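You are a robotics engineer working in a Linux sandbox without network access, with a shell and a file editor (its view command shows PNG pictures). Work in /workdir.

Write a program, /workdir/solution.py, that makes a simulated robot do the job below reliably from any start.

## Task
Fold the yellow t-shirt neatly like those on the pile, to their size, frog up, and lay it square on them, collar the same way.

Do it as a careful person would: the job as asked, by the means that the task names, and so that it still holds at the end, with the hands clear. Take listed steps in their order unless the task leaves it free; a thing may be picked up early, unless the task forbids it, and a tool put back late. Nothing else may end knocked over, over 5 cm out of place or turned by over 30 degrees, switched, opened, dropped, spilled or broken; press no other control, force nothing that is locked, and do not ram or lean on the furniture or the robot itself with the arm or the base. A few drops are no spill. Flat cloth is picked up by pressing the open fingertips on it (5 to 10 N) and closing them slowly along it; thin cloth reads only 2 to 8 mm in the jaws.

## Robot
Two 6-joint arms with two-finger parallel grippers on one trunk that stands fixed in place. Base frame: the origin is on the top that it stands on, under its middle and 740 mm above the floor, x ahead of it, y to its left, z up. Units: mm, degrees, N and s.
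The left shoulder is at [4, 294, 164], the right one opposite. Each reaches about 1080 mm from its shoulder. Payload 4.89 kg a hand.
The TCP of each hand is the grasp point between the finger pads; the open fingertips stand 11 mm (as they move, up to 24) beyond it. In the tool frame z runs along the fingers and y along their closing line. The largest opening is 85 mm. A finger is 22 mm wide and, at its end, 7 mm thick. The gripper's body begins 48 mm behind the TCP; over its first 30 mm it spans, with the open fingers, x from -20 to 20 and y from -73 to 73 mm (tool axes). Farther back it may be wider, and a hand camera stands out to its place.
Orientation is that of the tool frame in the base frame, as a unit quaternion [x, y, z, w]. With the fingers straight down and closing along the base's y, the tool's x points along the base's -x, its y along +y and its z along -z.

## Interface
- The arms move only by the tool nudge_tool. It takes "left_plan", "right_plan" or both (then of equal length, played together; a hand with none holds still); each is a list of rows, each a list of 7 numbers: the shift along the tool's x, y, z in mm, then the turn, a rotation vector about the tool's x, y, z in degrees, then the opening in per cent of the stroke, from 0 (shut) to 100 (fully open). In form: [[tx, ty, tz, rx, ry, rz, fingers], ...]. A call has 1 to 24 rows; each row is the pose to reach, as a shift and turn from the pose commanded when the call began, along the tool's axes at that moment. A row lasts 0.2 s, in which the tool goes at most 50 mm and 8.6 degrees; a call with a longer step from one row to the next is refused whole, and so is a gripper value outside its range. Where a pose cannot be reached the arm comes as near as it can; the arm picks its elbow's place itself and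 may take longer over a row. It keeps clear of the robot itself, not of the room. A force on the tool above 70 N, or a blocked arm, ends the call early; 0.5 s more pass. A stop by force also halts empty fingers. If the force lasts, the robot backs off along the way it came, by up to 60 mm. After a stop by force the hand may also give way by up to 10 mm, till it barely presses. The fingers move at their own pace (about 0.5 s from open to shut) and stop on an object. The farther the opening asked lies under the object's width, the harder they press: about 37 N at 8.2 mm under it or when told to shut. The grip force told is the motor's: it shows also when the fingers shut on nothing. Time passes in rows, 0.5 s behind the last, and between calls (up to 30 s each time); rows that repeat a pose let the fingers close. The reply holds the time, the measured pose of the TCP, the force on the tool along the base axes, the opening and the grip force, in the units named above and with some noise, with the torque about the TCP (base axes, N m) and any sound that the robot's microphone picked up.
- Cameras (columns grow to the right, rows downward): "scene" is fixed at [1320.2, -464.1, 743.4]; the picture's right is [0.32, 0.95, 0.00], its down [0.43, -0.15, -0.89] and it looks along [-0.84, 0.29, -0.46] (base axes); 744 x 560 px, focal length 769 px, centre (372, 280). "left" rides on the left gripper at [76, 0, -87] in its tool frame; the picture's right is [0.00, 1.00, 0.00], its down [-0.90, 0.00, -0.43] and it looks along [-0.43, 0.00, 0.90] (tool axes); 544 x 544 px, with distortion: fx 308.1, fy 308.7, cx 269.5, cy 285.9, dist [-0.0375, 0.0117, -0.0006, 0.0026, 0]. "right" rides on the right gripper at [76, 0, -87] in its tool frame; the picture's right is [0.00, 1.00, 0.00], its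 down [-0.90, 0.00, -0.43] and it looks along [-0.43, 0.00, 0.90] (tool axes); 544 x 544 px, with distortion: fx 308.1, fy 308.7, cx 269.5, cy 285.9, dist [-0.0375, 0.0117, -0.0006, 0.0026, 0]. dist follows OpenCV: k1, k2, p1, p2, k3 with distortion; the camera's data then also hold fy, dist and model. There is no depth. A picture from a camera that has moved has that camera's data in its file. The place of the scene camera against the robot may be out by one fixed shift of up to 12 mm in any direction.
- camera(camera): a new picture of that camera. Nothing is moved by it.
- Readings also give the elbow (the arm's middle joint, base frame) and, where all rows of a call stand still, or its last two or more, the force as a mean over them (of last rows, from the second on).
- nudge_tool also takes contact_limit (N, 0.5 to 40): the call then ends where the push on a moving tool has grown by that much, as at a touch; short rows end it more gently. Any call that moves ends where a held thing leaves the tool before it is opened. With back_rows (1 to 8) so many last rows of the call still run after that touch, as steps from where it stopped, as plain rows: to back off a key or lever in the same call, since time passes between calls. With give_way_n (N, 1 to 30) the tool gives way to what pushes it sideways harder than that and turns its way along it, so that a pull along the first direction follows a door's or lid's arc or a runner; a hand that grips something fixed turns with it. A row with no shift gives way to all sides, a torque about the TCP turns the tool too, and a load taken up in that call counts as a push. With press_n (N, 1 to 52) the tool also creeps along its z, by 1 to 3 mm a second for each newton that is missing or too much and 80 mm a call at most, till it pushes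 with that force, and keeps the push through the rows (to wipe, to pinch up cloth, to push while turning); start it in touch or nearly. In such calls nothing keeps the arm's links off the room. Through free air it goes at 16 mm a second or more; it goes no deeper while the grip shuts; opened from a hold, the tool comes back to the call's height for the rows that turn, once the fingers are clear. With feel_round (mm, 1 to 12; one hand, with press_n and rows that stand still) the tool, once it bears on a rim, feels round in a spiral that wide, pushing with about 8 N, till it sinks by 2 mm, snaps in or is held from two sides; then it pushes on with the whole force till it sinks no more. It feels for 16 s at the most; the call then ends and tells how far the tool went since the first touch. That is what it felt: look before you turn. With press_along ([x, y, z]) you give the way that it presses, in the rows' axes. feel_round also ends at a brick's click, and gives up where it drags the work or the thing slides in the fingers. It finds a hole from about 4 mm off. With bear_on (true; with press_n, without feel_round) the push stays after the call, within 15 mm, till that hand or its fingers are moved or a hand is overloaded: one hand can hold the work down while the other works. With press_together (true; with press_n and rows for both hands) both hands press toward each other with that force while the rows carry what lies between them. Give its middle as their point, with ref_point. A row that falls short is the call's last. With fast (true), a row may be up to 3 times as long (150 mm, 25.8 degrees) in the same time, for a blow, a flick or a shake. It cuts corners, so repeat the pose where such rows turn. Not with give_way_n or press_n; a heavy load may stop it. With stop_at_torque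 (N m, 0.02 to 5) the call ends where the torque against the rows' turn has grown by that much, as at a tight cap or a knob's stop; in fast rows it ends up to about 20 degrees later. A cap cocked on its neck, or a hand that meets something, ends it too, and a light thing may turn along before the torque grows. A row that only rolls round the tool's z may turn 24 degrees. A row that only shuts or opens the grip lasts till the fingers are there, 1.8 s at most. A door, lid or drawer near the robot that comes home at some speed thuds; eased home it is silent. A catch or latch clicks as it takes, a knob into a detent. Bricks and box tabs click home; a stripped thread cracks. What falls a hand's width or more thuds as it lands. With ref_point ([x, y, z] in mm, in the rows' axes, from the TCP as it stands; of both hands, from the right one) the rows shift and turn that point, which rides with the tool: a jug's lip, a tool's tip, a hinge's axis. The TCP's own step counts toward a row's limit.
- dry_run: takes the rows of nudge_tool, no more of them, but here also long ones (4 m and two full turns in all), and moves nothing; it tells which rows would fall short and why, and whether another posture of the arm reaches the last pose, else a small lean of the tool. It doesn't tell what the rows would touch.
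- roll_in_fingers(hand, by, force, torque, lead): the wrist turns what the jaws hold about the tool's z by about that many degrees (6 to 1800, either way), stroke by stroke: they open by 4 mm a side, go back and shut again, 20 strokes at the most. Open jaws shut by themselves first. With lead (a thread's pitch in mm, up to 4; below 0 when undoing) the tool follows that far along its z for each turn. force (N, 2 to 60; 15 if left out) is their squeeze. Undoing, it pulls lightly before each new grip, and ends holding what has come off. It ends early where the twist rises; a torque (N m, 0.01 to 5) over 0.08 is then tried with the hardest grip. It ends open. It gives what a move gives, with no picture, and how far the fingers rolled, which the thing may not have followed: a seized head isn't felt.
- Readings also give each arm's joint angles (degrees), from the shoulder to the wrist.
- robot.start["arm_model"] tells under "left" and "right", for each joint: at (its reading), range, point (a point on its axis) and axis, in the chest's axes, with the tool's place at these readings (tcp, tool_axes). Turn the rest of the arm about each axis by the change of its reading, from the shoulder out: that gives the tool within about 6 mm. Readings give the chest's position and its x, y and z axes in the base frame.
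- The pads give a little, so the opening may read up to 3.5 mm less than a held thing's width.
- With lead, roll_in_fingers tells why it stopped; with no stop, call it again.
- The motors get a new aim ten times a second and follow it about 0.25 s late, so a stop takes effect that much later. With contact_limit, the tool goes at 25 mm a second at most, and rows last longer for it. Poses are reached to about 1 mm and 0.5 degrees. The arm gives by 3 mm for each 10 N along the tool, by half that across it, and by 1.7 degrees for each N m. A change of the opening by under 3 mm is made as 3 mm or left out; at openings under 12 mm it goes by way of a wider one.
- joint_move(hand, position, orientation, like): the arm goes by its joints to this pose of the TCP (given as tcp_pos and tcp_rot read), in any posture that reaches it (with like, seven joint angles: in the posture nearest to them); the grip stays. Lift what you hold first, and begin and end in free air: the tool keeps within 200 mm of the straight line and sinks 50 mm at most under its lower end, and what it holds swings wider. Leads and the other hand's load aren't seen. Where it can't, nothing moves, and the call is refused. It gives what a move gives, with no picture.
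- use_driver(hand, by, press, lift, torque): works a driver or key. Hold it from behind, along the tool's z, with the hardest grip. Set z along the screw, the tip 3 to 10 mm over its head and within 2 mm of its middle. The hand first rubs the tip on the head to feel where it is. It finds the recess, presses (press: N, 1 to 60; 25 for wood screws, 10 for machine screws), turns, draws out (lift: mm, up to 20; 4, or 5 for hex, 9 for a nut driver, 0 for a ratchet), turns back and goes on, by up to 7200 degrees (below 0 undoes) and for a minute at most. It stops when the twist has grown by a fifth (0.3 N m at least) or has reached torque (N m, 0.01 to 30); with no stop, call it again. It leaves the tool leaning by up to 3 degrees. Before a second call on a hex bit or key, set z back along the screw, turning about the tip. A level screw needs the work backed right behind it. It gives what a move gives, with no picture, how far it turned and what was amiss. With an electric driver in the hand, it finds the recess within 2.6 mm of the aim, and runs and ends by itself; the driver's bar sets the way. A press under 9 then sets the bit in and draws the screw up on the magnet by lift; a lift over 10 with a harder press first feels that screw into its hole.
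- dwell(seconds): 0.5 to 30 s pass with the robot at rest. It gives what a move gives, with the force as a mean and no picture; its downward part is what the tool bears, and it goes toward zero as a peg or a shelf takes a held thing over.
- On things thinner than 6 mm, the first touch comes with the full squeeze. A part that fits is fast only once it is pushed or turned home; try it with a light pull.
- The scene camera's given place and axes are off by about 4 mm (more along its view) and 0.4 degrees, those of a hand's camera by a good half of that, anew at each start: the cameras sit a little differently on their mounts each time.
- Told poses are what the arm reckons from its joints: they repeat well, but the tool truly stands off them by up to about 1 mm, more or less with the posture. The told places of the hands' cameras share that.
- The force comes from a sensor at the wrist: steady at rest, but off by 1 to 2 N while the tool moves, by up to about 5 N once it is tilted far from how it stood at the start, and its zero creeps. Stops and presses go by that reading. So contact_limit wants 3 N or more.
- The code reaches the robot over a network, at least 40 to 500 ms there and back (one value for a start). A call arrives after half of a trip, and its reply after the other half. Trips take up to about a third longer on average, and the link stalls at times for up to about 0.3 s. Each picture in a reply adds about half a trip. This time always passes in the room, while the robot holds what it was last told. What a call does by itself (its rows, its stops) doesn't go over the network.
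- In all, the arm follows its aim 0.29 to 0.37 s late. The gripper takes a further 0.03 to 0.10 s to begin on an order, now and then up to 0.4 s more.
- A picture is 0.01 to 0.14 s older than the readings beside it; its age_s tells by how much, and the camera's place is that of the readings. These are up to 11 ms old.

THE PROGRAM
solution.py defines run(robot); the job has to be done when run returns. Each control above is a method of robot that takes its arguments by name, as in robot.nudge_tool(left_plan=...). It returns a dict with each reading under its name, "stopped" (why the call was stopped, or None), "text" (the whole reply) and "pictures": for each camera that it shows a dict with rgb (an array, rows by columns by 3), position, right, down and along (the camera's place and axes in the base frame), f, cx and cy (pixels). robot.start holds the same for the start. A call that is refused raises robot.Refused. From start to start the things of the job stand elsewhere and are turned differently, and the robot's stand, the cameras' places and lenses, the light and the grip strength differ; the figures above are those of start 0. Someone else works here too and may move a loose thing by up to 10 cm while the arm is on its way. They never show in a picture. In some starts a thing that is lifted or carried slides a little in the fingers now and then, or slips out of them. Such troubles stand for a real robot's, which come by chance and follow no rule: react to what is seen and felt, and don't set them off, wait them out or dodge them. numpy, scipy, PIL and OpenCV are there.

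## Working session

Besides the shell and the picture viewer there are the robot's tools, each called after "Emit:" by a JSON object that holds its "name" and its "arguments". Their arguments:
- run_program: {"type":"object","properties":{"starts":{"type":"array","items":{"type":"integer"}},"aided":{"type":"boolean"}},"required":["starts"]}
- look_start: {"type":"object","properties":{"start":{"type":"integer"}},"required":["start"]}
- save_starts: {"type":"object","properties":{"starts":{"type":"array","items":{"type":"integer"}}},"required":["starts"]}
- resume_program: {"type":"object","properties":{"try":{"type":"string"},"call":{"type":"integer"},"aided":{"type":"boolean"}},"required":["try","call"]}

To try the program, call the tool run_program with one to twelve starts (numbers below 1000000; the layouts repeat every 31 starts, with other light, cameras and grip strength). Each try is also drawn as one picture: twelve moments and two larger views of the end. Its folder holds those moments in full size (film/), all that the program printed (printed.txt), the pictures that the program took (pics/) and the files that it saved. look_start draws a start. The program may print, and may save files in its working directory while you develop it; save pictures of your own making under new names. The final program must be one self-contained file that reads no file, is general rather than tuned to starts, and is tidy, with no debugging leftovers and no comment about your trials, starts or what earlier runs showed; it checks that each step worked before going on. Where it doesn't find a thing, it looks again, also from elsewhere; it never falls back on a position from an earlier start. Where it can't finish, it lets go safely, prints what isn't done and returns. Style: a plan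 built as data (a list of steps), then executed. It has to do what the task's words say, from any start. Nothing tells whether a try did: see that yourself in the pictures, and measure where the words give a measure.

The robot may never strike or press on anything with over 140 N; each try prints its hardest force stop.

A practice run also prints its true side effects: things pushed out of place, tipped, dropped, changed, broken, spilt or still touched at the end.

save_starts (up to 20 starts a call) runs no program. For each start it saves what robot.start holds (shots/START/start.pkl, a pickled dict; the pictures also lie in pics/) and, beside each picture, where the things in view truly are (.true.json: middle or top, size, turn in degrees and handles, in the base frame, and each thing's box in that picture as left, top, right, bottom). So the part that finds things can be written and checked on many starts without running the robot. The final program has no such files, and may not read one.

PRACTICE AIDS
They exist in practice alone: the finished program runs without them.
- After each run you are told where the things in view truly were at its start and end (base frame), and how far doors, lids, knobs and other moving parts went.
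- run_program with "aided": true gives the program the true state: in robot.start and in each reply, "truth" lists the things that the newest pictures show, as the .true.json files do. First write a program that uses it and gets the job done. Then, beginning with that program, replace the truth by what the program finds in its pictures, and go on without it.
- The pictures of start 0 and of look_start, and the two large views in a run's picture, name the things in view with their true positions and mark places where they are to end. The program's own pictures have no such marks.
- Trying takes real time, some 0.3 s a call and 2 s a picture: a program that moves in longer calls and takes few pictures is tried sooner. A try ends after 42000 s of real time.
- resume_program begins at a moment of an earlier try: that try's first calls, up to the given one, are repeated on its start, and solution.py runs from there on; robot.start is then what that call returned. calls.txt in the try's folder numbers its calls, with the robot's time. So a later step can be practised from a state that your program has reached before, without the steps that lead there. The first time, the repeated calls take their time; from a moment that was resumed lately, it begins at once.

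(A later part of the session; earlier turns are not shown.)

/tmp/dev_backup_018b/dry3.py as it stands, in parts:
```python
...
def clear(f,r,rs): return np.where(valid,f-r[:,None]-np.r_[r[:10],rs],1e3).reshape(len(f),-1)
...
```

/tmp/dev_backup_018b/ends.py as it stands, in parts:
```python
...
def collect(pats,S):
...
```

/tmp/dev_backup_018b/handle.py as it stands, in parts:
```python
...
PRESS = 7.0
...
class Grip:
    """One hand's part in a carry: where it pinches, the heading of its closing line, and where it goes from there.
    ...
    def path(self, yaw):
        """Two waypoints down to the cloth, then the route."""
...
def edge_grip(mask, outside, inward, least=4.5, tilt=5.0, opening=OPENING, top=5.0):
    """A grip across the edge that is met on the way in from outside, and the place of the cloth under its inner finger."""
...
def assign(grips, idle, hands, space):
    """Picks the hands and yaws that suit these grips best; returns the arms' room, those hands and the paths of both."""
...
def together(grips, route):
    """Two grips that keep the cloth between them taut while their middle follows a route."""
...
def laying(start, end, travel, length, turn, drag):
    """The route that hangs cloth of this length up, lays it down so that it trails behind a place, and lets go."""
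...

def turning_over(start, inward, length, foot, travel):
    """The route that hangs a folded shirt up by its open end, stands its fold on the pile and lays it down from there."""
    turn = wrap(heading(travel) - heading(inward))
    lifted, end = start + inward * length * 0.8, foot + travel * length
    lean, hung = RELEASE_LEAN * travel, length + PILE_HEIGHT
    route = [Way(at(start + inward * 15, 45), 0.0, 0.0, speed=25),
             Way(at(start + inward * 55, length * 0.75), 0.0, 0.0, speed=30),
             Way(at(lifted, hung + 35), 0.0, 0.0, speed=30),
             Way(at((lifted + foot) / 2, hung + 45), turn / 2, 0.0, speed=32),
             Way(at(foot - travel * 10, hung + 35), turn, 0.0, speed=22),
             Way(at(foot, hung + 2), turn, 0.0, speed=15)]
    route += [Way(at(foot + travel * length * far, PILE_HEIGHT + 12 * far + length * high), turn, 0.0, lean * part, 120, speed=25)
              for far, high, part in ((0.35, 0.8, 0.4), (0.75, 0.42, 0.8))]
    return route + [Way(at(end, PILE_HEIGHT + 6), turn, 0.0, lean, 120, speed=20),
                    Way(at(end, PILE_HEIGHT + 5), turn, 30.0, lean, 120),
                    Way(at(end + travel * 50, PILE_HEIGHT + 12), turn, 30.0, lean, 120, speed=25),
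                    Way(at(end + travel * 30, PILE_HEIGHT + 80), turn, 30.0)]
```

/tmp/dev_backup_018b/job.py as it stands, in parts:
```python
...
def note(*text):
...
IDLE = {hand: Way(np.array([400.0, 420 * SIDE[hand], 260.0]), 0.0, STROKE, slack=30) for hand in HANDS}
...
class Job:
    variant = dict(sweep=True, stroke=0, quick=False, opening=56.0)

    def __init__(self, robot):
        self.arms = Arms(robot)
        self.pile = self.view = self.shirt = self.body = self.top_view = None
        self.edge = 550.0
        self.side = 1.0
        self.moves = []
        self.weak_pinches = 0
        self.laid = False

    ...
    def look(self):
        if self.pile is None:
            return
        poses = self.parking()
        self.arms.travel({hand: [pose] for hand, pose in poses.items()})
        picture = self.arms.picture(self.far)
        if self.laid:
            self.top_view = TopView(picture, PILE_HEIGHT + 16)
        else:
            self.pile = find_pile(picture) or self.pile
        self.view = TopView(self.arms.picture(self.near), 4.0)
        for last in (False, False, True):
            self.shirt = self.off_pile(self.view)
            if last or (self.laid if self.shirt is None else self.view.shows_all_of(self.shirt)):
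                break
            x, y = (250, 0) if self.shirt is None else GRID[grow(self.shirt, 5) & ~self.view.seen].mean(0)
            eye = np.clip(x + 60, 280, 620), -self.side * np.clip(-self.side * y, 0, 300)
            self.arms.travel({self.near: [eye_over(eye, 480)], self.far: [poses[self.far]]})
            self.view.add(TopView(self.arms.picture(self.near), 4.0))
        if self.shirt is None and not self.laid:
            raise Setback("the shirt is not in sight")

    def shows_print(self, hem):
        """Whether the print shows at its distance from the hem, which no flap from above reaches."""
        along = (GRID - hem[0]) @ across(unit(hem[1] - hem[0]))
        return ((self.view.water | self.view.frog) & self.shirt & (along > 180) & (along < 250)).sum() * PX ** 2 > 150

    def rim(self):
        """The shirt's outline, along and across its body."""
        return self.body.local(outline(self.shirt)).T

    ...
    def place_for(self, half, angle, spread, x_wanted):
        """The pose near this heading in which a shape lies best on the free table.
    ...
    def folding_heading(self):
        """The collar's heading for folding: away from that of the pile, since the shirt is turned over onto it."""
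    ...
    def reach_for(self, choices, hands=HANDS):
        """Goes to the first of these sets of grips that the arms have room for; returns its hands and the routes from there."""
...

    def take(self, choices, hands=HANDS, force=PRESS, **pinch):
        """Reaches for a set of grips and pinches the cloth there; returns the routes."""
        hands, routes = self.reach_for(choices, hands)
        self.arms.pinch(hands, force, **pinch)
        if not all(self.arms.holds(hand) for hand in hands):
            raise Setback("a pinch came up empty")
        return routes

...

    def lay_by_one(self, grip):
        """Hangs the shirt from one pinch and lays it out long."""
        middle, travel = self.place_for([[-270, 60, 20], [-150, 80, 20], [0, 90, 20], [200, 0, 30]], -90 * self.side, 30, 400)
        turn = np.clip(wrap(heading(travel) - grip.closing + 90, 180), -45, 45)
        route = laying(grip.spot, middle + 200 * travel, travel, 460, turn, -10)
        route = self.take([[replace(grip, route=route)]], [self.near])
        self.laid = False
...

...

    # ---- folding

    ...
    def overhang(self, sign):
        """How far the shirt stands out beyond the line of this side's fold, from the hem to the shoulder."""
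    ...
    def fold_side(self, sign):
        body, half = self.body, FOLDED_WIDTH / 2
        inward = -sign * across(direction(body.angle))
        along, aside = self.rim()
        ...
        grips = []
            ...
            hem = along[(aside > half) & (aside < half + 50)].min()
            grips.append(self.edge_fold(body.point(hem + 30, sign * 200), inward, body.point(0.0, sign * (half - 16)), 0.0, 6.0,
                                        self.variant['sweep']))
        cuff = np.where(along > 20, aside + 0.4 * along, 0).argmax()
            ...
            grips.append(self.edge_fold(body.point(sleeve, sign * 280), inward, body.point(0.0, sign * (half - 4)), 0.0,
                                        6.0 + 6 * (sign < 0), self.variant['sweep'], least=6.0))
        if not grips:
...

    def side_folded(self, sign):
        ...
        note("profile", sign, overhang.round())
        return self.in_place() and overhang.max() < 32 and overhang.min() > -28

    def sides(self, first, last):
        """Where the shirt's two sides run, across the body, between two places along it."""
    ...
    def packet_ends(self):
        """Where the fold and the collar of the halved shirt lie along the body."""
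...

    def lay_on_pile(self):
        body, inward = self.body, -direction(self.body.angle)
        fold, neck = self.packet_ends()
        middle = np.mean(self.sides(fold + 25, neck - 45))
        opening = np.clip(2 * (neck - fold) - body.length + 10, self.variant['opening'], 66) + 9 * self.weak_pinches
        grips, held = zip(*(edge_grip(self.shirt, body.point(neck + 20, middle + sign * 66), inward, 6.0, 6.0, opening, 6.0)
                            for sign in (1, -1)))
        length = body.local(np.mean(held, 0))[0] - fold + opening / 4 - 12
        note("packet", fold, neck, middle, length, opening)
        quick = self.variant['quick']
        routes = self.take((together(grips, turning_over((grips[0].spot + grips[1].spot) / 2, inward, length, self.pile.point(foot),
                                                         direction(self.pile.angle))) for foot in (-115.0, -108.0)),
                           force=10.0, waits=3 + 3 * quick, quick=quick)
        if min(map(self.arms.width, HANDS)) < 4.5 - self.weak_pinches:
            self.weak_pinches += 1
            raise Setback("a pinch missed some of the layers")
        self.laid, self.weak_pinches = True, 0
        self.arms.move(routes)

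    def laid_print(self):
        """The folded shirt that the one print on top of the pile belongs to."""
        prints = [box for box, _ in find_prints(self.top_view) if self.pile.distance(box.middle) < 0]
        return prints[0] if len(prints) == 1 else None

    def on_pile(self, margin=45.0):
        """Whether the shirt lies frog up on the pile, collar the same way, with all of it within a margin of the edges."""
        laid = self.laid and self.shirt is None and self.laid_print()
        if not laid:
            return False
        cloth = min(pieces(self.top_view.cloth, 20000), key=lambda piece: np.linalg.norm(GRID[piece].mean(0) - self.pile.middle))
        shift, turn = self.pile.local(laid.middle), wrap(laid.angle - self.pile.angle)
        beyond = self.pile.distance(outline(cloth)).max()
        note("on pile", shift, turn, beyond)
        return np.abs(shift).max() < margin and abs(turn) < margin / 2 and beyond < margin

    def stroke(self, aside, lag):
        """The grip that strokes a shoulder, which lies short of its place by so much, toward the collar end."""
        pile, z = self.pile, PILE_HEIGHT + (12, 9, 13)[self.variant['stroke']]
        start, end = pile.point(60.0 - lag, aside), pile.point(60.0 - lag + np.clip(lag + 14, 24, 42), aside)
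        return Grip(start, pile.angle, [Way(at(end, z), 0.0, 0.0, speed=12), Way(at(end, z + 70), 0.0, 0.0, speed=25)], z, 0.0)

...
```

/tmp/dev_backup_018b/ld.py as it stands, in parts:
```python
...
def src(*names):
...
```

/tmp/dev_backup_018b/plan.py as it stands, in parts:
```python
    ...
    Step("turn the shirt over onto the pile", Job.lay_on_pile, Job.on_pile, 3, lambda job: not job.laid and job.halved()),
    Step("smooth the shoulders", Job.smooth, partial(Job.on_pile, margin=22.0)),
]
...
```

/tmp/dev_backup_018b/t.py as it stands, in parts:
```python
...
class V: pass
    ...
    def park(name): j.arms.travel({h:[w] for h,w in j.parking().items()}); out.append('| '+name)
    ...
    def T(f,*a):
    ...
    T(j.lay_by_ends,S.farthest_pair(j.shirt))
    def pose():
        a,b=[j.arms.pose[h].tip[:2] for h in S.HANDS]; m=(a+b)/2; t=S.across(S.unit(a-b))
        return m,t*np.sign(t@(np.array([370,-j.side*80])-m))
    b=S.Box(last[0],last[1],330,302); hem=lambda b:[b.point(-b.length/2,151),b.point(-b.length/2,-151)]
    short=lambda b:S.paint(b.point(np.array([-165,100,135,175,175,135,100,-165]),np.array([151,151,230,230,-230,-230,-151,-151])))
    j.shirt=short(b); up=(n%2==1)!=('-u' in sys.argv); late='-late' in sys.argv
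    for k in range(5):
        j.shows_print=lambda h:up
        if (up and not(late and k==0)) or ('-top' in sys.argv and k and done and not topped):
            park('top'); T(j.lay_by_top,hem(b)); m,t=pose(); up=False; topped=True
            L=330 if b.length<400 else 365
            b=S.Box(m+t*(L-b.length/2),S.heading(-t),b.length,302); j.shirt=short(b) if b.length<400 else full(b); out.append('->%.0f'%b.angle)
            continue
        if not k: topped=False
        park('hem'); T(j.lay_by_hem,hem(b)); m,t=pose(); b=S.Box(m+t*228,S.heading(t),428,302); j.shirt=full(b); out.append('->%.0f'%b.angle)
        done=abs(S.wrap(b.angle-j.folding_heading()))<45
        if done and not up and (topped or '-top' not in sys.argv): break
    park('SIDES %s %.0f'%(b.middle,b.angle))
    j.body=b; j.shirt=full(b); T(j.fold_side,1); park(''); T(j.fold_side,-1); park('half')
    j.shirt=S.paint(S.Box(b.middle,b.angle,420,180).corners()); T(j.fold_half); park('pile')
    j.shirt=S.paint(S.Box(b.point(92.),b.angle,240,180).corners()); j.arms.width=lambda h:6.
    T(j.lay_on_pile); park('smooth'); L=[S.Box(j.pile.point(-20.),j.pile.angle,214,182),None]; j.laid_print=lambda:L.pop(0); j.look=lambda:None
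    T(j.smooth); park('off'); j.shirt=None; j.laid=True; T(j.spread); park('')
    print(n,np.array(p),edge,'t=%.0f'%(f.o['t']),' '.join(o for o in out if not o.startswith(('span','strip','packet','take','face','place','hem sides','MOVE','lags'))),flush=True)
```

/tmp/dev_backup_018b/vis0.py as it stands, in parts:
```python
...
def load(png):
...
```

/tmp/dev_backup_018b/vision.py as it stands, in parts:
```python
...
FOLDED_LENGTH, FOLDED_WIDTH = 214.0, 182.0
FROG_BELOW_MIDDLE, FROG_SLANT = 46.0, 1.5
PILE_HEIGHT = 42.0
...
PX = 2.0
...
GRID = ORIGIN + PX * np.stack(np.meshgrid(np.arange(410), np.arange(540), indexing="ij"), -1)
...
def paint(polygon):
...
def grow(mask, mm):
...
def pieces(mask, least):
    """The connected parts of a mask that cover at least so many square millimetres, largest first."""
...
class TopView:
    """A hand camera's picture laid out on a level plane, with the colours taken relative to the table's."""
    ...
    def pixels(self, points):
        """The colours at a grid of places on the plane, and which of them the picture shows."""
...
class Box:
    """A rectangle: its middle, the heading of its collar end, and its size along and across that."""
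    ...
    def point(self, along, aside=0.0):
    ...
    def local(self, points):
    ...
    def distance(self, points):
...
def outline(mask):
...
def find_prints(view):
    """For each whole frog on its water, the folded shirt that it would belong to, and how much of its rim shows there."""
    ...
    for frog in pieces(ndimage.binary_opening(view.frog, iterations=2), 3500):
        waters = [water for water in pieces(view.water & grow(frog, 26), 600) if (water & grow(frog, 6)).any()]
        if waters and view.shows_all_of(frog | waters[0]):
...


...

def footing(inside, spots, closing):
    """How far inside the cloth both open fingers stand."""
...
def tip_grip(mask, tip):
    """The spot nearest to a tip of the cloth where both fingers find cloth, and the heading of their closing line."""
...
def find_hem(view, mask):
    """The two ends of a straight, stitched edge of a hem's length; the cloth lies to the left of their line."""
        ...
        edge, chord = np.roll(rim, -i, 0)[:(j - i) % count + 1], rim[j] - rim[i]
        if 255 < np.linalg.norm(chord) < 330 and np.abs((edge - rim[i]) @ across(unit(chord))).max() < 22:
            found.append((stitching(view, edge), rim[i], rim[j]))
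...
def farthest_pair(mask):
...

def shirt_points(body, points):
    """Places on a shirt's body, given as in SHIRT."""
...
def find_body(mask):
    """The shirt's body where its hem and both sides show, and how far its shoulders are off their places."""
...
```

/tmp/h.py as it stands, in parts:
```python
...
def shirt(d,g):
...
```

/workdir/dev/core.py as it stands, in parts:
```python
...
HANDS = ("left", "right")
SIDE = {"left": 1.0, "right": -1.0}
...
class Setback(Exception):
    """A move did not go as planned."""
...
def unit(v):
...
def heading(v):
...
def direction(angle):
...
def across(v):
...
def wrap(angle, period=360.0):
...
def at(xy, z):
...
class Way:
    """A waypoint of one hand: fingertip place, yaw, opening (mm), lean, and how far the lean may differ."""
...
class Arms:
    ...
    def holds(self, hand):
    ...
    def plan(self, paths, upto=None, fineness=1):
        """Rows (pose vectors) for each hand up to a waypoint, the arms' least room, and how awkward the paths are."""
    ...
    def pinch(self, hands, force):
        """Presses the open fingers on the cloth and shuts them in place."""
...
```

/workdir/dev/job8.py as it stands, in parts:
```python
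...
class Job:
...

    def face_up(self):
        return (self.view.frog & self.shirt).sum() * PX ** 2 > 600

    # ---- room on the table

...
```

```bash
cd /workdir && python3 - <<'E'
def sub(f,a,b):
    s=open(f).read(); assert s.count(a)==1,(f,a,s.count(a)); open(f,'w').write(s.replace(a,b))
def between(f,a,b,new):
    s=open(f).read(); i=s.index(a); j=s.index(b,i) if b else len(s); open(f,'w').write(s[:i]+new+s[j:])
j='dev/job.py'; h='dev/handle.py'; v='dev/vision.py'
sub(v,"if 255 < np.linalg.norm(chord) < 330","if 248 < np.linalg.norm(chord) < 330")
sub(v,'''def shirt_points(body, points):''','''def sleeve_tips(mask, travel):
    """For a shirt that was laid down by a sleeve and a hem corner: the free sleeve, the held one, and that corner."""
    rim = outline(mask)
    held = [rim[(rim @ (0.6 * travel + sign * across(travel))).argmax()] for sign in (1, -1)]
    scores = np.linalg.norm(rim - np.array(held)[:, None], axis=-1) - 1.5 * rim @ travel
    which, free = np.unravel_index(scores.argmax(), scores.shape)
    return rim[free], held[which], held[1 - which]


def roughness(view, box, along, aside):
    """How sharp the edges of light and shade are in a part of a box."""
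    places = box.point(*np.meshgrid(np.arange(*along), np.arange(*aside)))
    shade = cv2.GaussianBlur(np.log(view.pixels(places)[0][..., :2].mean(-1)), (0, 0), 1.5)
    return float(np.percentile(np.hypot(*np.gradient(shade)), 96))


def shirt_points(body, points):''')

sub(j,"    variant = dict(sweep=True, stroke=0, quick=False, opening=56.0)\n","    variant = dict(release=0)\n")
sub(j,"self.pile = self.view = self.shirt = self.body = self.top_view = None","self.pile = self.view = self.shirt = self.body = self.top_view = self.travel = None")
between(j,"    def shows_print(self, hem):","    def rim(self):",'''    def face_up(self):
        return (self.view.frog & self.shirt).sum() * PX ** 2 > 150

''')
sub(j,"""    def take(self, choices, hands=HANDS, force=PRESS, **pinch):""","""    def check_hold(self, hands):
        if not all(self.arms.holds(hand) for hand in hands):
            raise Setback("a pinch came up empty")

    def take(self, choices, hands=HANDS, force=PRESS):""")
sub(j,"""        self.arms.pinch(hands, force, **pinch)
        if not all(self.arms.holds(hand) for hand in hands):
            raise Setback("a pinch came up empty")
""","""        self.arms.pinch(hands, force)
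        self.check_hold(hands)
""")
between(j,"    def lay_by_one(self, grip):","    # ---- folding",'''    def on_table(self):
        """The part of the shirt that the fingers can be pressed on."""
        return self.shirt & (GRID[..., 0] < self.edge - 4)

    def grips_at(self, tips):
        return [Grip(*tip_grip(self.on_table(), tip)) for tip in tips]

    def lay_by_one(self, grip):
        """Hangs the shirt from one pinch and lays it out long."""
        middle, travel = self.place_for([[-270, 70, 20], [-170, 135, 20], [0, 110, 20], [200, 0, 30]], -90 * self.side, 30, 400)
        turn = np.clip(wrap(heading(travel) - grip.closing + 90, 180), -45, 45)
        route = laying(grip.spot, middle + 200 * travel, travel, 460, turn, -10)
        route = self.take([[replace(grip, route=route)]], [self.near])
        self.laid = False
        self.arms.move(route)

    def lay_by_two(self, tips, choices, length, widest=0.0):
        """Hangs the shirt between two of its tips, draws it taut and lays it down; a choice is (end, travel, turn)."""
        grips = self.grips_at(tips)
        routes = self.take(together(grips, laying((grips[0].spot + grips[1].spot) / 2, end, travel, length, turn, 40))
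                           for end, travel, turn in choices)
        self.travel = unit((routes["left"][-1].tip - routes["left"][3].tip)[:2])
        line = routes["left"][3].tip - routes["right"][3].tip
        span, outward = np.linalg.norm(line), unit(line)
        if widest > span + 12:
            taut = {hand: replace(route[3], tip=route[3].tip + SIDE[hand] * outward * (widest - span) / 2)
                    for hand, route in routes.items()}
            self.arms.move({hand: route[:4] + [taut[hand]] for hand, route in routes.items()}, upto=4)
            self.check_hold(HANDS)
            self.arms.move({hand: [replace(way, lean=self.arms.pose[hand].lean, slack=9, speed=5)]
                            for hand, way in taut.items()}, contact_limit=3.5)
            gained = np.linalg.norm(self.arms.pose["left"].tip - self.arms.pose["right"].tip) - 4 - span
            note("span", span, "gained", gained)
            routes = {hand: [replace(way, tip=way.tip + SIDE[hand] * outward * gained / 2) for way in route[4:]]
                      for hand, route in routes.items()}
        self.arms.move(routes)

    def lay_by_ends(self, tips):
        """Lays the shirt out by the two ends of its length, which opens it."""
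        middle, travel = self.place_for([[165, 220, 40], [60, 200, 30], [0, 145, 30], [-80, 145, 30], [-165, 145, 30]], 0.0, 20, 430)
        turn = wrap(heading(across(travel)) - heading(tips[0] - tips[1]), 180)
        turns = [turn, wrap(turn + 180)][:1 + (abs(turn) > 50)]
        self.lay_by_two(tips, [(middle + 165 * travel, travel, turn) for turn in turns], 335, 430)

    def lay_by_top(self, tips, hem, length, widest=0.0):
        """Lays the shirt face down by two upper tips that lie so far above its hem, which lets the hem fall straight."""
        axis = across(unit(tips[0] - tips[1]))
        places = self.places(axis * np.sign(axis @ (tips[0] - hem)), self.face_up())
        self.lay_by_two(tips, ((middle + (length - 200) * toward, toward, turn) for middle, toward, turn in places), length + 30, widest)

    def lay_by_sleeves(self, tips):
        self.lay_by_top(tips[:2], tips[2], 305, 430)

    def lay_by_shoulders(self, body):
        rim = outline(self.on_table())
        along, aside = body.local(rim).T
        tips = [rim[(along + 0.55 * sign * aside - 400 * (sign * aside < 110)).argmax()] for sign in (-1, 1)]
        self.lay_by_top(tips, body.middle, body.local(np.mean(tips, 0))[0] + body.length / 2 - 14)

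    def lay_by_hem(self, hem):
        """Lays the shirt out by its hem, which lets the shoulders and sleeves fall straight."""
        places = self.places(across(unit(hem[1] - hem[0])))
        self.lay_by_two(hem, ((middle - 218 * toward, -toward, turn) for middle, toward, turn in places), 425, 255)

    def next_move(self):
        """The move that brings the shirt, as it lies now, nearest to lying flat, and what to take it by."""
        if self.laid and (self.shirt is None or self.shirt.sum() * PX ** 2 < 15000):
            return "one", self.lay_by_one, Grip(self.pile.middle - [0, 40 * self.side], 45.0 * self.side, top=PILE_HEIGHT + 25)
        rim, ends = outline(self.on_table()), farthest_pair(self.on_table())
        if self.laid:
            return "one", self.lay_by_one, Grip(*tip_grip(self.on_table(), rim[self.pile.distance(rim).argmax()]), top=10)
        if 0 < len(self.moves) < 9:
            last, twice = self.moves[-1], self.moves[-2:] == self.moves[-1:] * 2
            body, off = find_body(self.shirt)
            hem = find_hem(self.view, self.shirt)
            note("body", body, "off %.0f" % off, "hem", hem, "ends", ends, "face up", self.face_up())
            if body and body.length > 370 and off < 20:
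                if last in ("hem", "turn") and (twice or self.face_up() or body.width < 297):
                    return "shoulders", self.lay_by_shoulders, body
                hem = [rim[(rim @ direction(body.angle + turn)).argmax()] for turn in (135, -135)]
            if hem and not (twice and last in ("hem", "turn")):
                near_enough = abs(wrap(heading(hem[1] - hem[0]) + 90 - self.folding_heading())) < 135
                return "hem" if near_enough else "turn", self.lay_by_hem, hem
            if last == "ends" or last == "sleeves" and not twice:
                return "sleeves", self.lay_by_sleeves, sleeve_tips(self.on_table(), self.travel)
            if last not in ("sleeves", "dropped") and np.linalg.norm(ends[0] - ends[1]) > 320:
                return "ends", self.lay_by_ends, ends
        tip = rim[np.linalg.norm(rim - GRID[self.shirt].mean(0), axis=1).argmax()]
        return "one", self.lay_by_one, Grip(*tip_grip(self.on_table(), tip), top=10)

    def spread(self):
        name, move, hold = self.next_move()
        note("MOVE", name)
        self.moves = [] if name == "one" else self.moves
        self.moves.append("dropped")
        move(hold)
        self.moves[-1] = name

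    def lies_flat(self):
        if self.laid or self.moves[-1] not in ("hem", "turn") or self.face_up():
            return False
        body, off = find_body(self.shirt)
        if body is None or abs(wrap(body.angle - self.folding_heading())) > 45:
            return False
        self.body = body
        aside = self.rim()[1]
        farthest = body.point(np.array([-1, -1, 1, 1]) * (body.length / 2 - 18), np.array([140, -140, 70, -70]))[:, 0].max()
        note("flat?", body, "off %.1f" % off, "sleeves", aside.min(), aside.max())
        return body.length > 421 and body.width > 297 and off < 12 and min(aside.max(), -aside.min()) > 168 and farthest < self.edge - 3

''')
sub(j,"""        body, half = self.body, FOLDED_WIDTH / 2
        inward = -sign""","""        self.moves = []
        body, half = self.body, FOLDED_WIDTH / 2
        inward = -sign""")
sub(j,"""0.0, 6.0,
                                        self.variant['sweep']))""","""0.0, 6.0, True))""")
sub(j,"6.0 + 6 * (sign < 0), self.variant['sweep'], least=6.0))","6.0 + 6 * (sign < 0), True, least=6.0))")
sub(j,"overhang.max() < 32 and overhang.min() > -28","overhang.max() < 28 and overhang.min() > -24")
between(j,"    def lay_on_pile(self):",None,'''    def lay_on_pile(self):
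        body, inward = self.body, -direction(self.body.angle)
        fold, neck = self.packet_ends()
        middle = np.mean(self.sides(fold + 25, neck - 45))
        opening = np.clip(2 * (neck - fold) - body.length + 10, 56, 66) + 9 * self.weak_pinches
        grips, held = zip(*(edge_grip(self.shirt, body.point(neck + 20, middle + sign * 66), inward, 6.0, 6.0, opening, 6.0)
                            for sign in (1, -1)))
        length = body.local(np.mean(held, 0))[0] - fold + opening / 4 - 12
        note("packet", fold, neck, middle, length, opening)
        routes = self.take((together(grips, turning_over((grips[0].spot + grips[1].spot) / 2, inward, length, self.pile.point(foot),
                                                         direction(self.pile.angle), self.variant['release'])) for foot in (-115.0, -108.0)),
                           force=10.0)
        if min(map(self.arms.width, HANDS)) < 4.5 - self.weak_pinches:
            self.weak_pinches += 1
            raise Setback("a pinch missed some of the layers")
        self.laid, self.weak_pinches = True, 0
        self.arms.move(routes)

    def top_rim(self):
        """The outline of the pile and what lies on it."""
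        return outline(min(pieces(self.top_view.cloth, 20000), key=lambda piece: np.linalg.norm(GRID[piece].mean(0) - self.pile.middle)))

    def laid_print(self):
        """The folded shirt that the one frog on top of the pile belongs to."""
        return find_laid(self.top_view, self.pile)

    def curled(self, laid):
        """Whether the collar end stands up or lies turned back."""
        scores = [roughness(self.top_view, laid, (27, 56), aside) for aside in ((-72, 0), (0, 72))]
        note("rough %.3f %.3f" % tuple(scores))
        return max(scores) > 0.055

    def on_pile(self, margin=45.0):
        """Whether the shirt lies frog up on the pile, collar the same way, with all of it within a margin of the edges."""
        laid = self.laid and self.shirt is None and self.laid_print()
        if not laid:
            return False
        shift, turn = self.pile.local(laid.middle), wrap(laid.angle - self.pile.angle)
        beyond = self.pile.distance(self.top_rim()).max()
        note("on pile", shift, turn, beyond)
        return np.abs(shift).max() < margin and abs(turn) < margin / 2 and beyond < margin

    def lies_neat(self):
        return self.on_pile(22.0) and not self.curled(self.laid_print())

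    def stroke(self, aside, start, end, height):
        """The grip that strokes along the pile with the shut fingers."""
        start, end, z = self.pile.point(start, aside), self.pile.point(end, aside), PILE_HEIGHT + height
        return Grip(start, self.pile.angle, [Way(at(end, z), 0.0, 0.0, speed=12), Way(at(end, z + 70), 0.0, 0.0, speed=25)], z, 0.0)

    def smooth(self):
        """Strokes the collar end flat, and the shoulders outward till they lie on those of the pile."""
        for height in self.variant['heights']:
            laid = self.laid_print()
            if laid is None:
                return
            lags = {aside: 90 - self.pile.local(laid.point(90.0, aside))[0] for aside in (62.0, -62.0)}
            note("lags", lags)
            if self.curled(laid):
                strokes = [self.stroke(aside, 15 - max(lag, 0), 110, height) for aside, lag in lags.items()]
            else:
                strokes = [self.stroke(aside, 60 - lag, 60 - lag + min(lag + 14, 42), 10) for aside, lag in lags.items() if lag > 8]
            if not strokes:
                return
            at_once = assign(strokes, IDLE, HANDS, self.arms.space)[0] > 7
            for group in [strokes] if at_once else [[stroke] for stroke in strokes]:
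                self.arms.move(self.reach_for([group])[1])
            self.look()
''')
sub(j,"""            self.top_view = TopView(picture, PILE_HEIGHT + 16)
""","""            self.top_view = TopView(picture, PILE_HEIGHT + 16)
            self.follow_pile()
""")
sub(j,"""    def face_up(self):""","""    def follow_pile(self):
        \"\"\"Moves the pile's box along where its covered fold end shows that it has slid.\"\"\"
        along, aside = self.pile.local(self.top_rim()).T
        slid = along[np.abs(aside) < 60].min() + FOLDED_LENGTH / 2 - 4
        note("slid %.0f" % slid)
        if slid > 3:
            self.pile = replace(self.pile, middle=self.pile.point(slid))

    def face_up(self):""")
sub(v,'''def footing(inside''','''def find_laid(view, pile):
    """The folded shirt that the one frog on the pile belongs to; its heading is taken from the eyes."""
    frogs = [frog for frog in pieces(ndimage.binary_opening(view.frog, iterations=2), 1000) if pile.distance(GRID[frog].mean(0)) < 0]
    if len(frogs) != 1 or not 3500 < frogs[0].sum() * PX ** 2 < 8000:
        return None
    middle = GRID[frogs[0]].mean(0)
    prints = [box for box, _ in find_prints(view) if pile.distance(box.middle) < 0]
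    angle = prints[0].angle if len(prints) == 1 else pile.angle
    return Box(middle + FROG_BELOW_MIDDLE * direction(angle), angle, FOLDED_LENGTH, FOLDED_WIDTH)


def footing(inside''')
between(h,"def turning_over(",None,'''def turning_over(start, inward, length, foot, travel, release):
    """The route that hangs a folded shirt up by its open end, stands its fold on the pile and lays it down from there."""
    turn = wrap(heading(travel) - heading(inward))
    lifted, hung = start + inward * length * 0.8, length + PILE_HEIGHT
    route = [Way(at(start + inward * 15, 45), 0.0, 0.0, speed=25),
             Way(at(start + inward * 55, length * 0.75), 0.0, 0.0, speed=30),
             Way(at(lifted, hung + 35), 0.0, 0.0, speed=30),
             Way(at((lifted + foot) / 2, hung + 45), turn / 2, 0.0, speed=32),
             Way(at(foot - travel * 10, hung + 35), turn, 0.0, speed=22),
             Way(at(foot, hung + 2), turn, 0.0, speed=15)]
    down = [(0.35 * length, 0.8 * length + 4, 0, 25), (0.75 * length, 0.42 * length + 9, 0, 25)]
    down += {0: [(length, 15, 0, 20), (length + 12, 15, 40, 20), (length + 95, 13, 40, 15), (length + 95, 80, 40, 30)],
             1: [(length - 2, 25, 0, 20), (length + 10, 25, 40, 20), (length + 90, 23, 40, 15), (length + 90, 85, 40, 30)],
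             2: [(length - 10, 45, 0, 20), (length + 10, 48, 60, 20), (length + 80, 40, 60, 25), (length + 80, 95, 60, 30)]}[release]
    return route + [Way(at(foot + travel * far, PILE_HEIGHT + high), turn, opening, speed=speed) for far, high, opening, speed in down]
''')
sub('dev/plan.py','partial(Job.on_pile, margin=22.0)','Job.lies_neat')
E
cat > /tmp/g.py <<'E'
import sys; sys.path.insert(0,'/workdir/dev')
from ends import *
np.set_printoptions(precision=0,suppress=True,linewidth=200)
S=src('core.py','vision.py','handle.py','job.py')
out=[]; S.note=lambda *a: out.append(' '.join(map(str,a)))
for d,p,ref,G in collect(['runs/013*','runs/018*'],S):
    for g,z in [(ref,42.)]+[(g,58.) for g in G]:
        j=S.Job.__new__(S.Job); j.pile=p; j.laid=True; j.shirt=None; out.clear()
        j.top_view=v=S.TopView(load(g),z); j.follow_pile()
        fr=[int(f.sum()*4) for f in S.pieces(S.ndimage.binary_opening(v.frog,iterations=2),500)]
        l=j.laid_print()
        if l: j.curled(l)
        print(g[5:],fr,j.on_pile(),' | '.join(out))
E
python3 /tmp/g.py
```

```text
013_start31/pics/072_left.png [5684] True slid -5 | rough 0.028 0.028 | on pile [ 1. -1.] -0.9628279037675327 3.4545428013354353
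013_start31/pics/083_left.png [5820] True slid -1 | rough 0.025 0.027 | on pile [-1. -2.] 3.401985051839432 12.496273569606714
013_start31/pics/090_left.png [6096] True slid -2 | rough 0.023 0.026 | on pile [15. -2.] 1.023638848259452 21.689177269200314
013_start34/pics/070_left.png [5660] True slid -4 | rough 0.035 0.034 | on pile [ 1. -0.] 0.4658581454551438 3.38833500091836
013_start34/pics/079_left.png [5936] False slid -20 | rough 0.030 0.037 | on pile [8. 4.] -17.743583294758736 59.39875927827288
013_start38/pics/115_left.png [5584] True slid -3 | rough 0.038 0.037 | on pile [ 3. -0.] 0.17909521251917226 4.7727183834548725
013_start38/pics/125_left.png [] False slid -88
013_start40/pics/063_left.png [5808] True slid -3 | rough 0.033 0.033 | on pile [-1. -1.] -0.7811420531893418 7.2142246144630064
013_start40/pics/073_left.png [5464] True slid -10 | rough 0.060 0.029 | on pile [-20. -12.] -5.4018313617419835 9.634041223972787
013_start40/pics/080_left.png [5904] True slid -8 | rough 0.024 0.027 | on pile [-13.  -8.] -2.4493516957961674 11.50452549603196
013_start48/pics/084_right.png [5708] True slid -10 | rough 0.032 0.033 | on pile [-7. -3.] -0.8762210963024586 6.052711983543077
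013_start48/pics/094_right.png [2824] False slid -12
013_start53/pics/082_right.png [5816] True slid -4 | rough 0.038 0.039 | on pile [-0. -2.] -1.183371251773508 5.4936561978991705
013_start53/pics/091_right.png [704] False slid -66
018_start62/pics/072_left.png [5752] True slid -5 | rough 0.034 0.034 | on pile [ 1. -1.] -0.7740076131143212 3.9709577884801774
018_start62/pics/084_left.png [5712] True slid -5 | rough 0.117 0.124 | on pile [-24.  -4.] 0.0 6.327731713981564
018_start65/pics/079_left.png [5644] True slid -4 | rough 0.033 0.033 | on pile [ 1. -1.] -0.6435119895750745 3.529694732021511
018_start65/pics/089_left.png [6076] True slid 28 | rough 0.034 0.030 | on pile [-5.  1.] -1.300072376843218 1.6613617058569332
018_start65/pics/092_left.png [6076] True slid 28 | rough 0.034 0.031 | on pile [-5.  1.] -0.9225690198169048 1.6613617058569332
018_start69/pics/124_left.png [5800] True slid -6 | rough 0.035 0.034 | on pile [0. 0.] 0.5550575011407943 5.40569725492189
018_start69/pics/134_left.png [5556] True slid 11 | rough 0.113 0.093 | on pile [28.  5.] 3.048495720011914 30.779954486652585
018_start69/pics/137_left.png [5544] True slid 10 | rough 0.105 0.089 | on pile [29.  6.] 3.6212903665560816 30.779954486652585
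018_start75/pics/067_left.png [5760] True slid -7 | rough 0.031 0.032 | on pile [0. 0.] 0.003956709984095141 3.6268210765969826
018_start75/pics/078_left.png [5572] True slid -4 | rough 0.157 0.122 | on pile [-2.  3.] -5.232153585585905 5.805840109485359
018_start75/pics/083_left.png [5724] True slid -4 | rough 0.040 0.098 | on pile [-2. -1.] -8.374739713940585 6.508916387757409
018_start75/pics/089_left.png [6008] True slid -4 | rough 0.037 0.098 | on pile [ 5. -5.] -9.338752211836663 6.508916387757409
018_start75/pics/095_left.png [6008] True slid -4 | rough 0.052 0.029 | on pile [10. -8.] -10.250892960634957 6.508916387757409
018_start75/pics/098_left.png [6040] True slid -4 | rough 0.047 0.030 | on pile [10. -7.] -9.791367302662508 7.2119926660294595
018_start82/pics/082_left.png [5644] True slid -4 | rough 0.032 0.034 | on pile [ 2. -2.] -1.5126160615342599 4.34994495732073
018_start82/pics/096_left.png [5784] False slid -9 | rough 0.062 0.136 | on pile [-40. -28.] -68.11211244580932 13.1595851290149
```

```bash
cd /workdir && cat > /tmp/g2.py <<'E'
import sys; sys.path.insert(0,'/workdir/dev')
from ends import *
S=src('core.py','vision.py')
for d,p,ref,G in collect(['runs/013*','runs/018*'],S):
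    for g,z in [(ref,42.)]+[(g,58.) for g in G]:
        v=S.TopView(load(g),z)
        print(g[5:],[int(f.sum()*4) for f in S.pieces(v.water,100)],end='; ')
    print()
E
python3 /tmp/g2.py
```

```text
013_start31/pics/072_left.png [1812]; 013_start31/pics/083_left.png [1652]; 013_start31/pics/090_left.png [2120]; 
013_start34/pics/070_left.png [1836]; 013_start34/pics/079_left.png [2320]; 
013_start38/pics/115_left.png [1824, 120]; 013_start38/pics/125_left.png [100]; 
013_start40/pics/063_left.png [1848]; 013_start40/pics/073_left.png [1884]; 013_start40/pics/080_left.png [1976]; 
013_start48/pics/084_right.png [1832]; 013_start48/pics/094_right.png []; 
013_start53/pics/082_right.png [1880]; 013_start53/pics/091_right.png []; 
018_start62/pics/072_left.png [1864]; 018_start62/pics/084_left.png [524, 180]; 
018_start65/pics/079_left.png [1812]; 018_start65/pics/089_left.png [1936]; 018_start65/pics/092_left.png [1932]; 
018_start69/pics/124_left.png [1860, 116]; 018_start69/pics/134_left.png [1936]; 018_start69/pics/137_left.png [1932]; 
018_start75/pics/067_left.png [1840]; 018_start75/pics/078_left.png [2252]; 018_start75/pics/083_left.png [2252]; 018_start75/pics/089_left.png [2296]; 018_start75/pics/095_left.png [2300]; 018_start75/pics/098_left.png [2292]; 
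018_start82/pics/082_left.png [1832]; 018_start82/pics/096_left.png [616, 484]; 
```

```bash
cd /workdir && python3 - <<'E'
def sub(f,a,b):
    s=open(f).read(); assert s.count(a)==1,(f,a,s.count(a)); open(f,'w').write(s.replace(a,b))
def between(f,a,b,new):
    s=open(f).read(); i=s.index(a); j=s.index(b,i) if b else len(s); open(f,'w').write(s[:i]+new+s[j:])
v='dev/vision.py'; j='dev/job.py'
sub(v,"grow(frog, 26), 600)","grow(frog, 26), 1100)")
sub(v,"belongs to; its heading is taken from the eyes.","belongs to; its water may be hidden.")
sub(j,"max(scores) > 0.055","max(scores) > 0.068")
sub(j,"abs(turn) < margin / 2","abs(turn) < 0.6 * margin")
sub(j,"variant = dict(release=0)","variant = dict(release=0, heights=(16, 13, 11, 10, 10))")
t='dev/t.py'
between(t,"    def pose():","    park('SIDES",'''    def pose():
        a,b=[j.arms.pose[h].tip[:2] for h in S.HANDS]; return (a+b)/2,j.travel
    hem=lambda b:[b.point(-b.length/2,151),b.point(-b.length/2,-151)]
    short=lambda b:S.paint(b.point(np.array([-165,100,135,175,175,135,100,-165]),np.array([151,151,230,230,-230,-230,-151,-151])))
    b=S.Box(last[0],last[1],330,302); up=(n%2==1)!=('-u' in sys.argv); late='-late' in sys.argv
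    j.face_up=lambda:up
    if late: j.shirt=short(b)
    else:
        m=1 if '-m' in sys.argv else -1
        j.shirt=S.paint(b.point(np.array([175,175,-40,-45,-160,-150,-70,175]),m*np.array([235,-235,-70,-100,-90,30,150,235])))
        park('sleeves'); T(j.lay_by_sleeves,S.sleeve_tips(j.shirt,j.travel)); m,t=pose(); up=False
        b=S.Box(m-t*(165+12),S.heading(t),330,302); j.shirt=short(b); out.append('->%.0f'%b.angle)
    for k in range(5):
        park('hem'); T(j.lay_by_hem,hem(b)); m,t=pose(); b=S.Box(m-t*228,S.heading(-t),428,302); j.shirt=full(b); out.append('->%.0f'%b.angle)
        if up:
            park('top'); T(j.lay_by_shoulders,b); m,t=pose(); up=False
            b=S.Box(m-t*(365-214),S.heading(t),428,302); j.shirt=full(b); out.append('->%.0f'%b.angle)
        elif abs(S.wrap(b.angle-j.folding_heading()))<45: break
''')
sub(t,"j.look=lambda:None","j.look=lambda:None; j.curled=lambda l:True")
sub(t,"j.shirt=None; j.laid=True;","j.shirt=None; j.laid=True; del j.face_up;")
E
(python3 dev/t.py 0 3 7 9 20 26 6 10 5 > /tmp/t1.txt 2>&1 &) ; python3 dev/t.py 1 2 16 22 29 12 21 13 27 > /tmp/t2.txt 2>&1; sleep 10; cat /tmp/t1.txt /tmp/t2.txt
```

```text
0 [307 285 214] 643 t=172 | one r10 | ends r16 | sleeves r10 ROOM -2 {} {'left': array([145., 195., 360., 105.]), 'right': array([ 155., -215.,  360.,   94.])} ->0 | hem r10 ->-0 | SIDES [420. -10.] -0 r9 |  r15 | half r10 | pile r9 | smooth r9 r9 | off r10 | 
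3 [342. 301. 160.] 643 t=170 | one r10 | ends r10 | sleeves r9 ->0 | hem r12 ->-0 | SIDES [415. -30.] -0 r9 |  r15 | half r10 | pile r-6 r-11 ROOM -6 {} {'left': array([ 223.,  414.,  122., -110.]), 'right': array([178., 290., 122.,  70.])} | smooth r13 r13 ROOM -8 {} {'left': array([413., 301., 396.,   0.]), 'right': array([ 491., -150.,  541.,    0.])} | off r10 | 
5 [372. 277. 175.] 600 t=166 | one r10 | ends r7 | sleeves r9 ->-10 | hem r9 ->-10 | SIDES [375. -30.] -10 r10 |  r15 | half r11 | pile r10 | smooth r13 r13 | off r10 | 
6 [284 313 202] 643 t=175 | one r10 | ends r15 | sleeves r11 ->0 | hem r10 ->-0 | SIDES [410.   0.] -0 r9 |  r15 | half r10 | pile r0 | smooth r9 r9 | off r10 | 
7 [212. 213. 155.] 545 t=191 | one r10 | ends r12 | sleeves r7 ->-5 | hem r9 ->-5 | SIDES [320. -90.] -5 r9 |  r3 | half r3 | pile r-6 r-11 ROOM -4 {} {'left': array([ 106.,  335.,  122., -115.]), 'right': array([ 49., 216., 122.,  65.])} | smooth r7 r16 r11 | off r10 | 
9 [462. 187. 180.] 643 t=167 | one r10 | ends r12 | sleeves r11 ->-10 | hem r9 ->-10 | SIDES [ 415. -160.] -10 r12 |  r1 | half r11 | pile r17 | smooth r12 r12 | off r10 | 
10 [424. 325. 199.] 643 t=172 | one r10 | ends r12 | sleeves r10 ->0 | hem r10 ->-0 | SIDES [420. -20.] -0 r9 |  r15 | half r10 | pile r10 | smooth r15 r15 | off r9 | 
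20 [268. 255. 196.] 545 t=183 | one r10 | ends r8 | sleeves r8 ->-5 | hem r9 ->-5 | SIDES [320. -50.] -5 r9 |  r4 | half r11 | pile r7 | smooth r10 r10 | off r10 | 
1 [ 163 -189    1] 700 t=175 | one r10 | ends r9 | sleeves r12 ->175 | hem r9 ->175 | SIDES [410.  50.] 175 r9 |  r9 | half r8 ROOM -0 {} {'left': array([491., 150., 541.,   0.]), 'right': array([ 341., -270.,  396.,    0.])} | pile r-14 r-11 ROOM -12 {} {'left': array([ 317., -120.,  122.,  -89.]), 'right': array([ 319., -252.,  122.,   91.])} | smooth r12 r12 | off r7 | 
12 [ 313. -224.   24.] 700 t=166 | one r10 | ends r10 | sleeves r11 ->170 | hem r16 ->170 | SIDES [390. 110.] 170 r18 |  r15 | half r9 | pile r-2 ROOM -2 {} {'left': array([ 420., -104.,  122.,  -66.]), 'right': array([ 475., -224.,  122.,  114.])} | smooth r16 r16 | off r10 | 
13 [428. 215. 212.] 643 t=167 | one r10 | ends r10 | sleeves r10 ->-5 | hem r12 ->-5 | SIDES [ 420. -100.] -5 r12 |  r9 | half r11 | pile r15 | smooth r17 r17 | off r10 | 
16 [ 216. -214.  -23.] 700 t=172 | one r10 | ends r20 | sleeves r39 ->-175 | hem r12 ->-175 | SIDES [435.  40.] -175 r9 |  r9 | half r11 | pile r1 ROOM -5 {} {'left': array([ 378., -211.,  122., -113.]), 'right': array([ 328., -333.,  122.,   67.])} | smooth r12 r12 | off r10 | 
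21 [ 286 -324  -31] 700 t=178 | one r10 | ends r17 | sleeves r12 ->180 | hem r13 ->180 | SIDES [415.  40.] 180 r9 |  r15 | half r10 | pile r-1 ROOM -2 {} {'left': array([ 449., -345.,  122., -121.]), 'right': array([ 381., -458.,  122.,   59.])} | smooth r4 r36 r17 | off r10 ROOM -0 {} {'left': array([405., 270.,  80., -90.]), 'right': array([ 400., -420.,  260.,    0.])} | 
22 [ 323 -313  -31] 700 t=174 | one r10 | ends r15 | sleeves r24 ->180 | hem r10 ->180 | SIDES [420.  70.] 180 r9 |  r9 | half r12 | pile r-3 ROOM -3 {} {'left': array([ 486., -334.,  122., -121.]), 'right': array([ 418., -447.,  122.,   59.])} | smooth r6 r43 r11 | off r10 | 
27 [417. 209. 167.] 700 t=164 | one r10 | ends r18 | sleeves r11 ->-5 | hem r10 ->-5 | SIDES [ 430. -110.] -5 r15 |  r9 | half r11 | pile r17 | smooth r14 r14 | off r10 | 
29 [ 281. -239.   -3.] 700 t=169 | one r10 | ends r16 | sleeves r10 ->175 | hem r13 ->175 | SIDES [410. 120.] 175 r9 |  r9 | half r8 | pile r-4 r3 | smooth r11 r11 | off r10 | 
```

```bash
cd /workdir && cat dev/why.py; (python3 dev/t.py -v -u 1 3 > /tmp/t1.txt 2>&1 &) ; python3 dev/t.py -v -u -m 7 22 16 > /tmp/t2.txt 2>&1; sleep 3; cat /tmp/t1.txt /tmp/t2.txt
```

```text
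import numpy as np
NAMES='reach span radius roll front wallE wallT table mast self'.split()
def why(S,poses,er):
    B={};txt=[]
    for h,P in poses.items():
        o=[S.arm_balls(h,v[:3],v[3],v[5:],v[4],er) for v in P]
        B[h]=np.concatenate([x[0] for x in o]); R=np.concatenate([x[1] for x in o])
        k,c=np.unravel_index(R.argmin(),R.shape); txt.append(f'{h[0]}:{NAMES[c]} {R.min():.0f} @{k}/{len(P)} {P[k].round()}')
    if len(B)==2:
        d=np.linalg.norm(B['left'][:,:,None]-B['right'][:,None],axis=-1)-S.RADII[:,None]-S.RADII-8
        k,a,b=np.unravel_index(d.argmin(),d.shape); txt.append(f'gap {d.min():.0f} balls {a},{b} @{k} {poses["left"][k].round()} {poses["right"][k].round()}')
    return '\n     '+'\n     '.join(txt)+'\n'
1 [ 163 -189    1] 700 t=173 | one r10 | ends r9 | sleeves r14 ->175 | hem r9 ->175 | SIDES [410.  50.] 175 r9 |  r9 | half r8 ROOM -0 {} {'left': array([491., 150., 541.,   0.]), 'right': array([ 341., -270.,  396.,    0.])}
     l:wallE 10 @4/23 [300. 178. 148. -69.  26. -32.  -4.]
     r:wallE -0 @4/23 [291. -83. 148.  62.  26. -13.   5.]
     gap 33 balls 18,18 @0 [262. 144. 102. -90.  26. -41.  -6.] [249. -21. 102.  81.  26. -30.  -3.]
 | pile r-14 
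     l:mast 44 @12/20 [  37. -125.  245.  -89.    0.    0.    0.]
     r:self -9 @12/20 [  39. -257.  245.   91.    0.   36.    0.]
     gap 17 balls 18,18 @2 [260. 129.  45. -95.   0.   0.   0.] [247.  -2.  45.  85.   0.   0.  -9.]
 r-11 
     l:mast 49 @12/20 [  44. -125.  245.  -89.    0.    0.    0.]
     r:self -7 @12/20 [  46. -257.  245.   91.    0.   36.    0.]
     gap 17 balls 18,18 @2 [260. 129.  45. -95.   0.   0.   0.] [247.  -2.  45.  85.   0.   0.  -9.]
 ROOM -12 {} {'left': array([ 317., -120.,  122.,  -89.]), 'right': array([ 319., -252.,  122.,   91.])}
     l:mast 49 @32/63 [  44. -125.  245.  -89.    0.    0.    0.]
     r:self -5 @32/63 [  46. -257.  245.   91.    0.   54.    9.]
     gap 9 balls 18,18 @47 [ 200. -122.   92.  -89.    0.    0.    0.] [ 201. -254.   92.   91.    0.   18.    0.]
 | smooth r12 r12 | off r7 | 
3 [342. 301. 160.] 643 t=173 | one r10 | ends r10 | sleeves r9 ->0 | hem r12 ->-0 | SIDES [415. -30.] -0 r9 |  r15 | half r10 | pile r-6 
     l:wallE 17 @14/19 [ 352.  367.  123. -110.    0.    0.    0.]
     r:table 46 @17/19 [178. 290.  55.  70.  40.  54. -18.]
     gap -6 balls 1,20 @18 [ 223.  414.  122. -110.   40.   36.  -18.] [178. 290. 122.  70.  40.  63.  -9.]
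 r-11 
     l:wallE 10 @16/19 [ 295.  389.   57. -110.   40.    9.    0.]
     r:roll 13 @14/19 [ 301.  246.  123. -110.    0.    9.  -27.]
     gap -11 balls 1,21 @17 [ 217.  417.   55. -110.   40.   18.   -9.] [ 171.  293.   55. -110.   40.   63.   -9.]
 ROOM -6 {} {'left': array([ 223.,  414.,  122., -110.]), 'right': array([178., 290., 122.,  70.])}
     l:wallE 17 @34/51 [ 336.  373.   96. -110.    0.    0.    0.]
     r:table 46 @47/51 [178. 290.  55.  70.  40.  54. -18.]
     gap -6 balls 1,20 @50 [ 223.  414.  122. -110.   40.   36.  -18.] [178. 290. 122.  70.  40.  63.  -9.]
 | smooth r13 r13 ROOM -8 {} {'left': array([413., 301., 396.,   0.]), 'right': array([ 491., -150.,  541.,    0.])}
     l:wallE 24 @19/34 [413. 301. 396.   0.  85.  12.   9.]
     r:reach 13 @33/34 [ 491. -150.  541.    0.   85.   12.    0.]
     gap 4 balls 21,17 @3 [272. 286. 203.  50.  24.   1.   0.] [260. 397. 128.  70.   0.  54. -21.]
 | off r10 | 
7 [212. 213. 155.] 545 t=192 | one r10 | ends r12 | sleeves r10 ->90 | hem r9 ->-5 | SIDES [320. -90.] -5 r9 |  r3 | half r3 | pile r-6 
     l:self -6 @16/18 [ 106.  335.   55. -115.   40.   27.  -54.]
     r:mast 14 @16/18 [ 49. 216.  55.  65.  40.   9. -36.]
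     gap 5 balls 1,20 @17 [ 106.  335.  122. -115.   40.   27.  -54.] [ 49. 216. 122.  65.  40.   9. -36.]
 r-11 
     l:self -11 @16/18 [ 100.  338.   55. -115.   40.   27.  -54.]
     r:mast 11 @16/18 [ 43. 219.  55.  65.  40.   9. -36.]
     gap 4 balls 1,20 @17 [ 100.  338.  122. -115.   40.   27.  -54.] [ 43. 219. 122.  65.  40.   9. -45.]
 ROOM -4 {} {'left': array([ 106.,  335.,  122., -115.]), 'right': array([ 49., 216., 122.,  65.])}
     l:self -4 @49/55 [ 106.  335.   55. -115.   40.   45.  -45.]
     r:mast 9 @51/55 [ 49. 216.  77.  65.  40.  18. -45.]
     gap 5 balls 1,20 @54 [ 106.  335.  122. -115.   40.   27.  -54.] [ 49. 216. 122.  65.  40.   9. -36.]
 | smooth r7 r16 r11 | off r10 | 
16 [ 216. -214.  -23.] 700 t=177 | one r10 | ends r20 | sleeves r8 ->-175 | hem r12 ->-175 | SIDES [435.  40.] -175 r9 |  r9 | half r11 | pile r1 ROOM -5 {} {'left': array([ 378., -211.,  122., -113.]), 'right': array([ 328., -333.,  122.,   67.])}
     l:table 85 @0/55 [265.  91.  27. -85.   0.  -3.   2.]
     r:wallE 2 @30/55 [  85. -230.  213.   67.    0.   36.    0.]
     gap 13 balls 18,18 @43 [ 296. -176.   57. -113.   20.    0.    0.] [ 246. -298.   57.   67.   20.   14.   -9.]
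 | smooth r12 r12 | off r10 | 
22 [ 323 -313  -31] 700 t=176 | one r10 | ends r15 | sleeves r8 ->180 | hem r10 ->180 | SIDES [420.  70.] 180 r9 |  r9 | half r12 | pile r-3 
     l:span 52 @1/21 [246. 136.   6. -90.  62.  -6.   0.]
     r:wallE 4 @17/21 [ 337. -398.   57.   59.    0.   -9.   -9.]
     gap 9 balls 18,18 @12 [ 250. -192.  248. -121.    0.    0.    0.] [ 182. -305.  248.   59.    0.   18.   -9.]
 ROOM -3 {} {'left': array([ 486., -334.,  122., -121.]), 'right': array([ 418., -447.,  122.,   59.])}
     l:reach 56 @53/54 [ 486. -334.  122. -121.   40.    0.    9.]
     r:wallE 4 @41/54 [ 337. -398.   57.   59.    0.   -9.   -9.]
     gap 9 balls 18,18 @30 [ 275. -207.  204. -121.    0.    0.    0.] [ 207. -321.  204.   59.    0.   15.   -9.]
 | smooth r6 r43 r11 | off r10 | 
```

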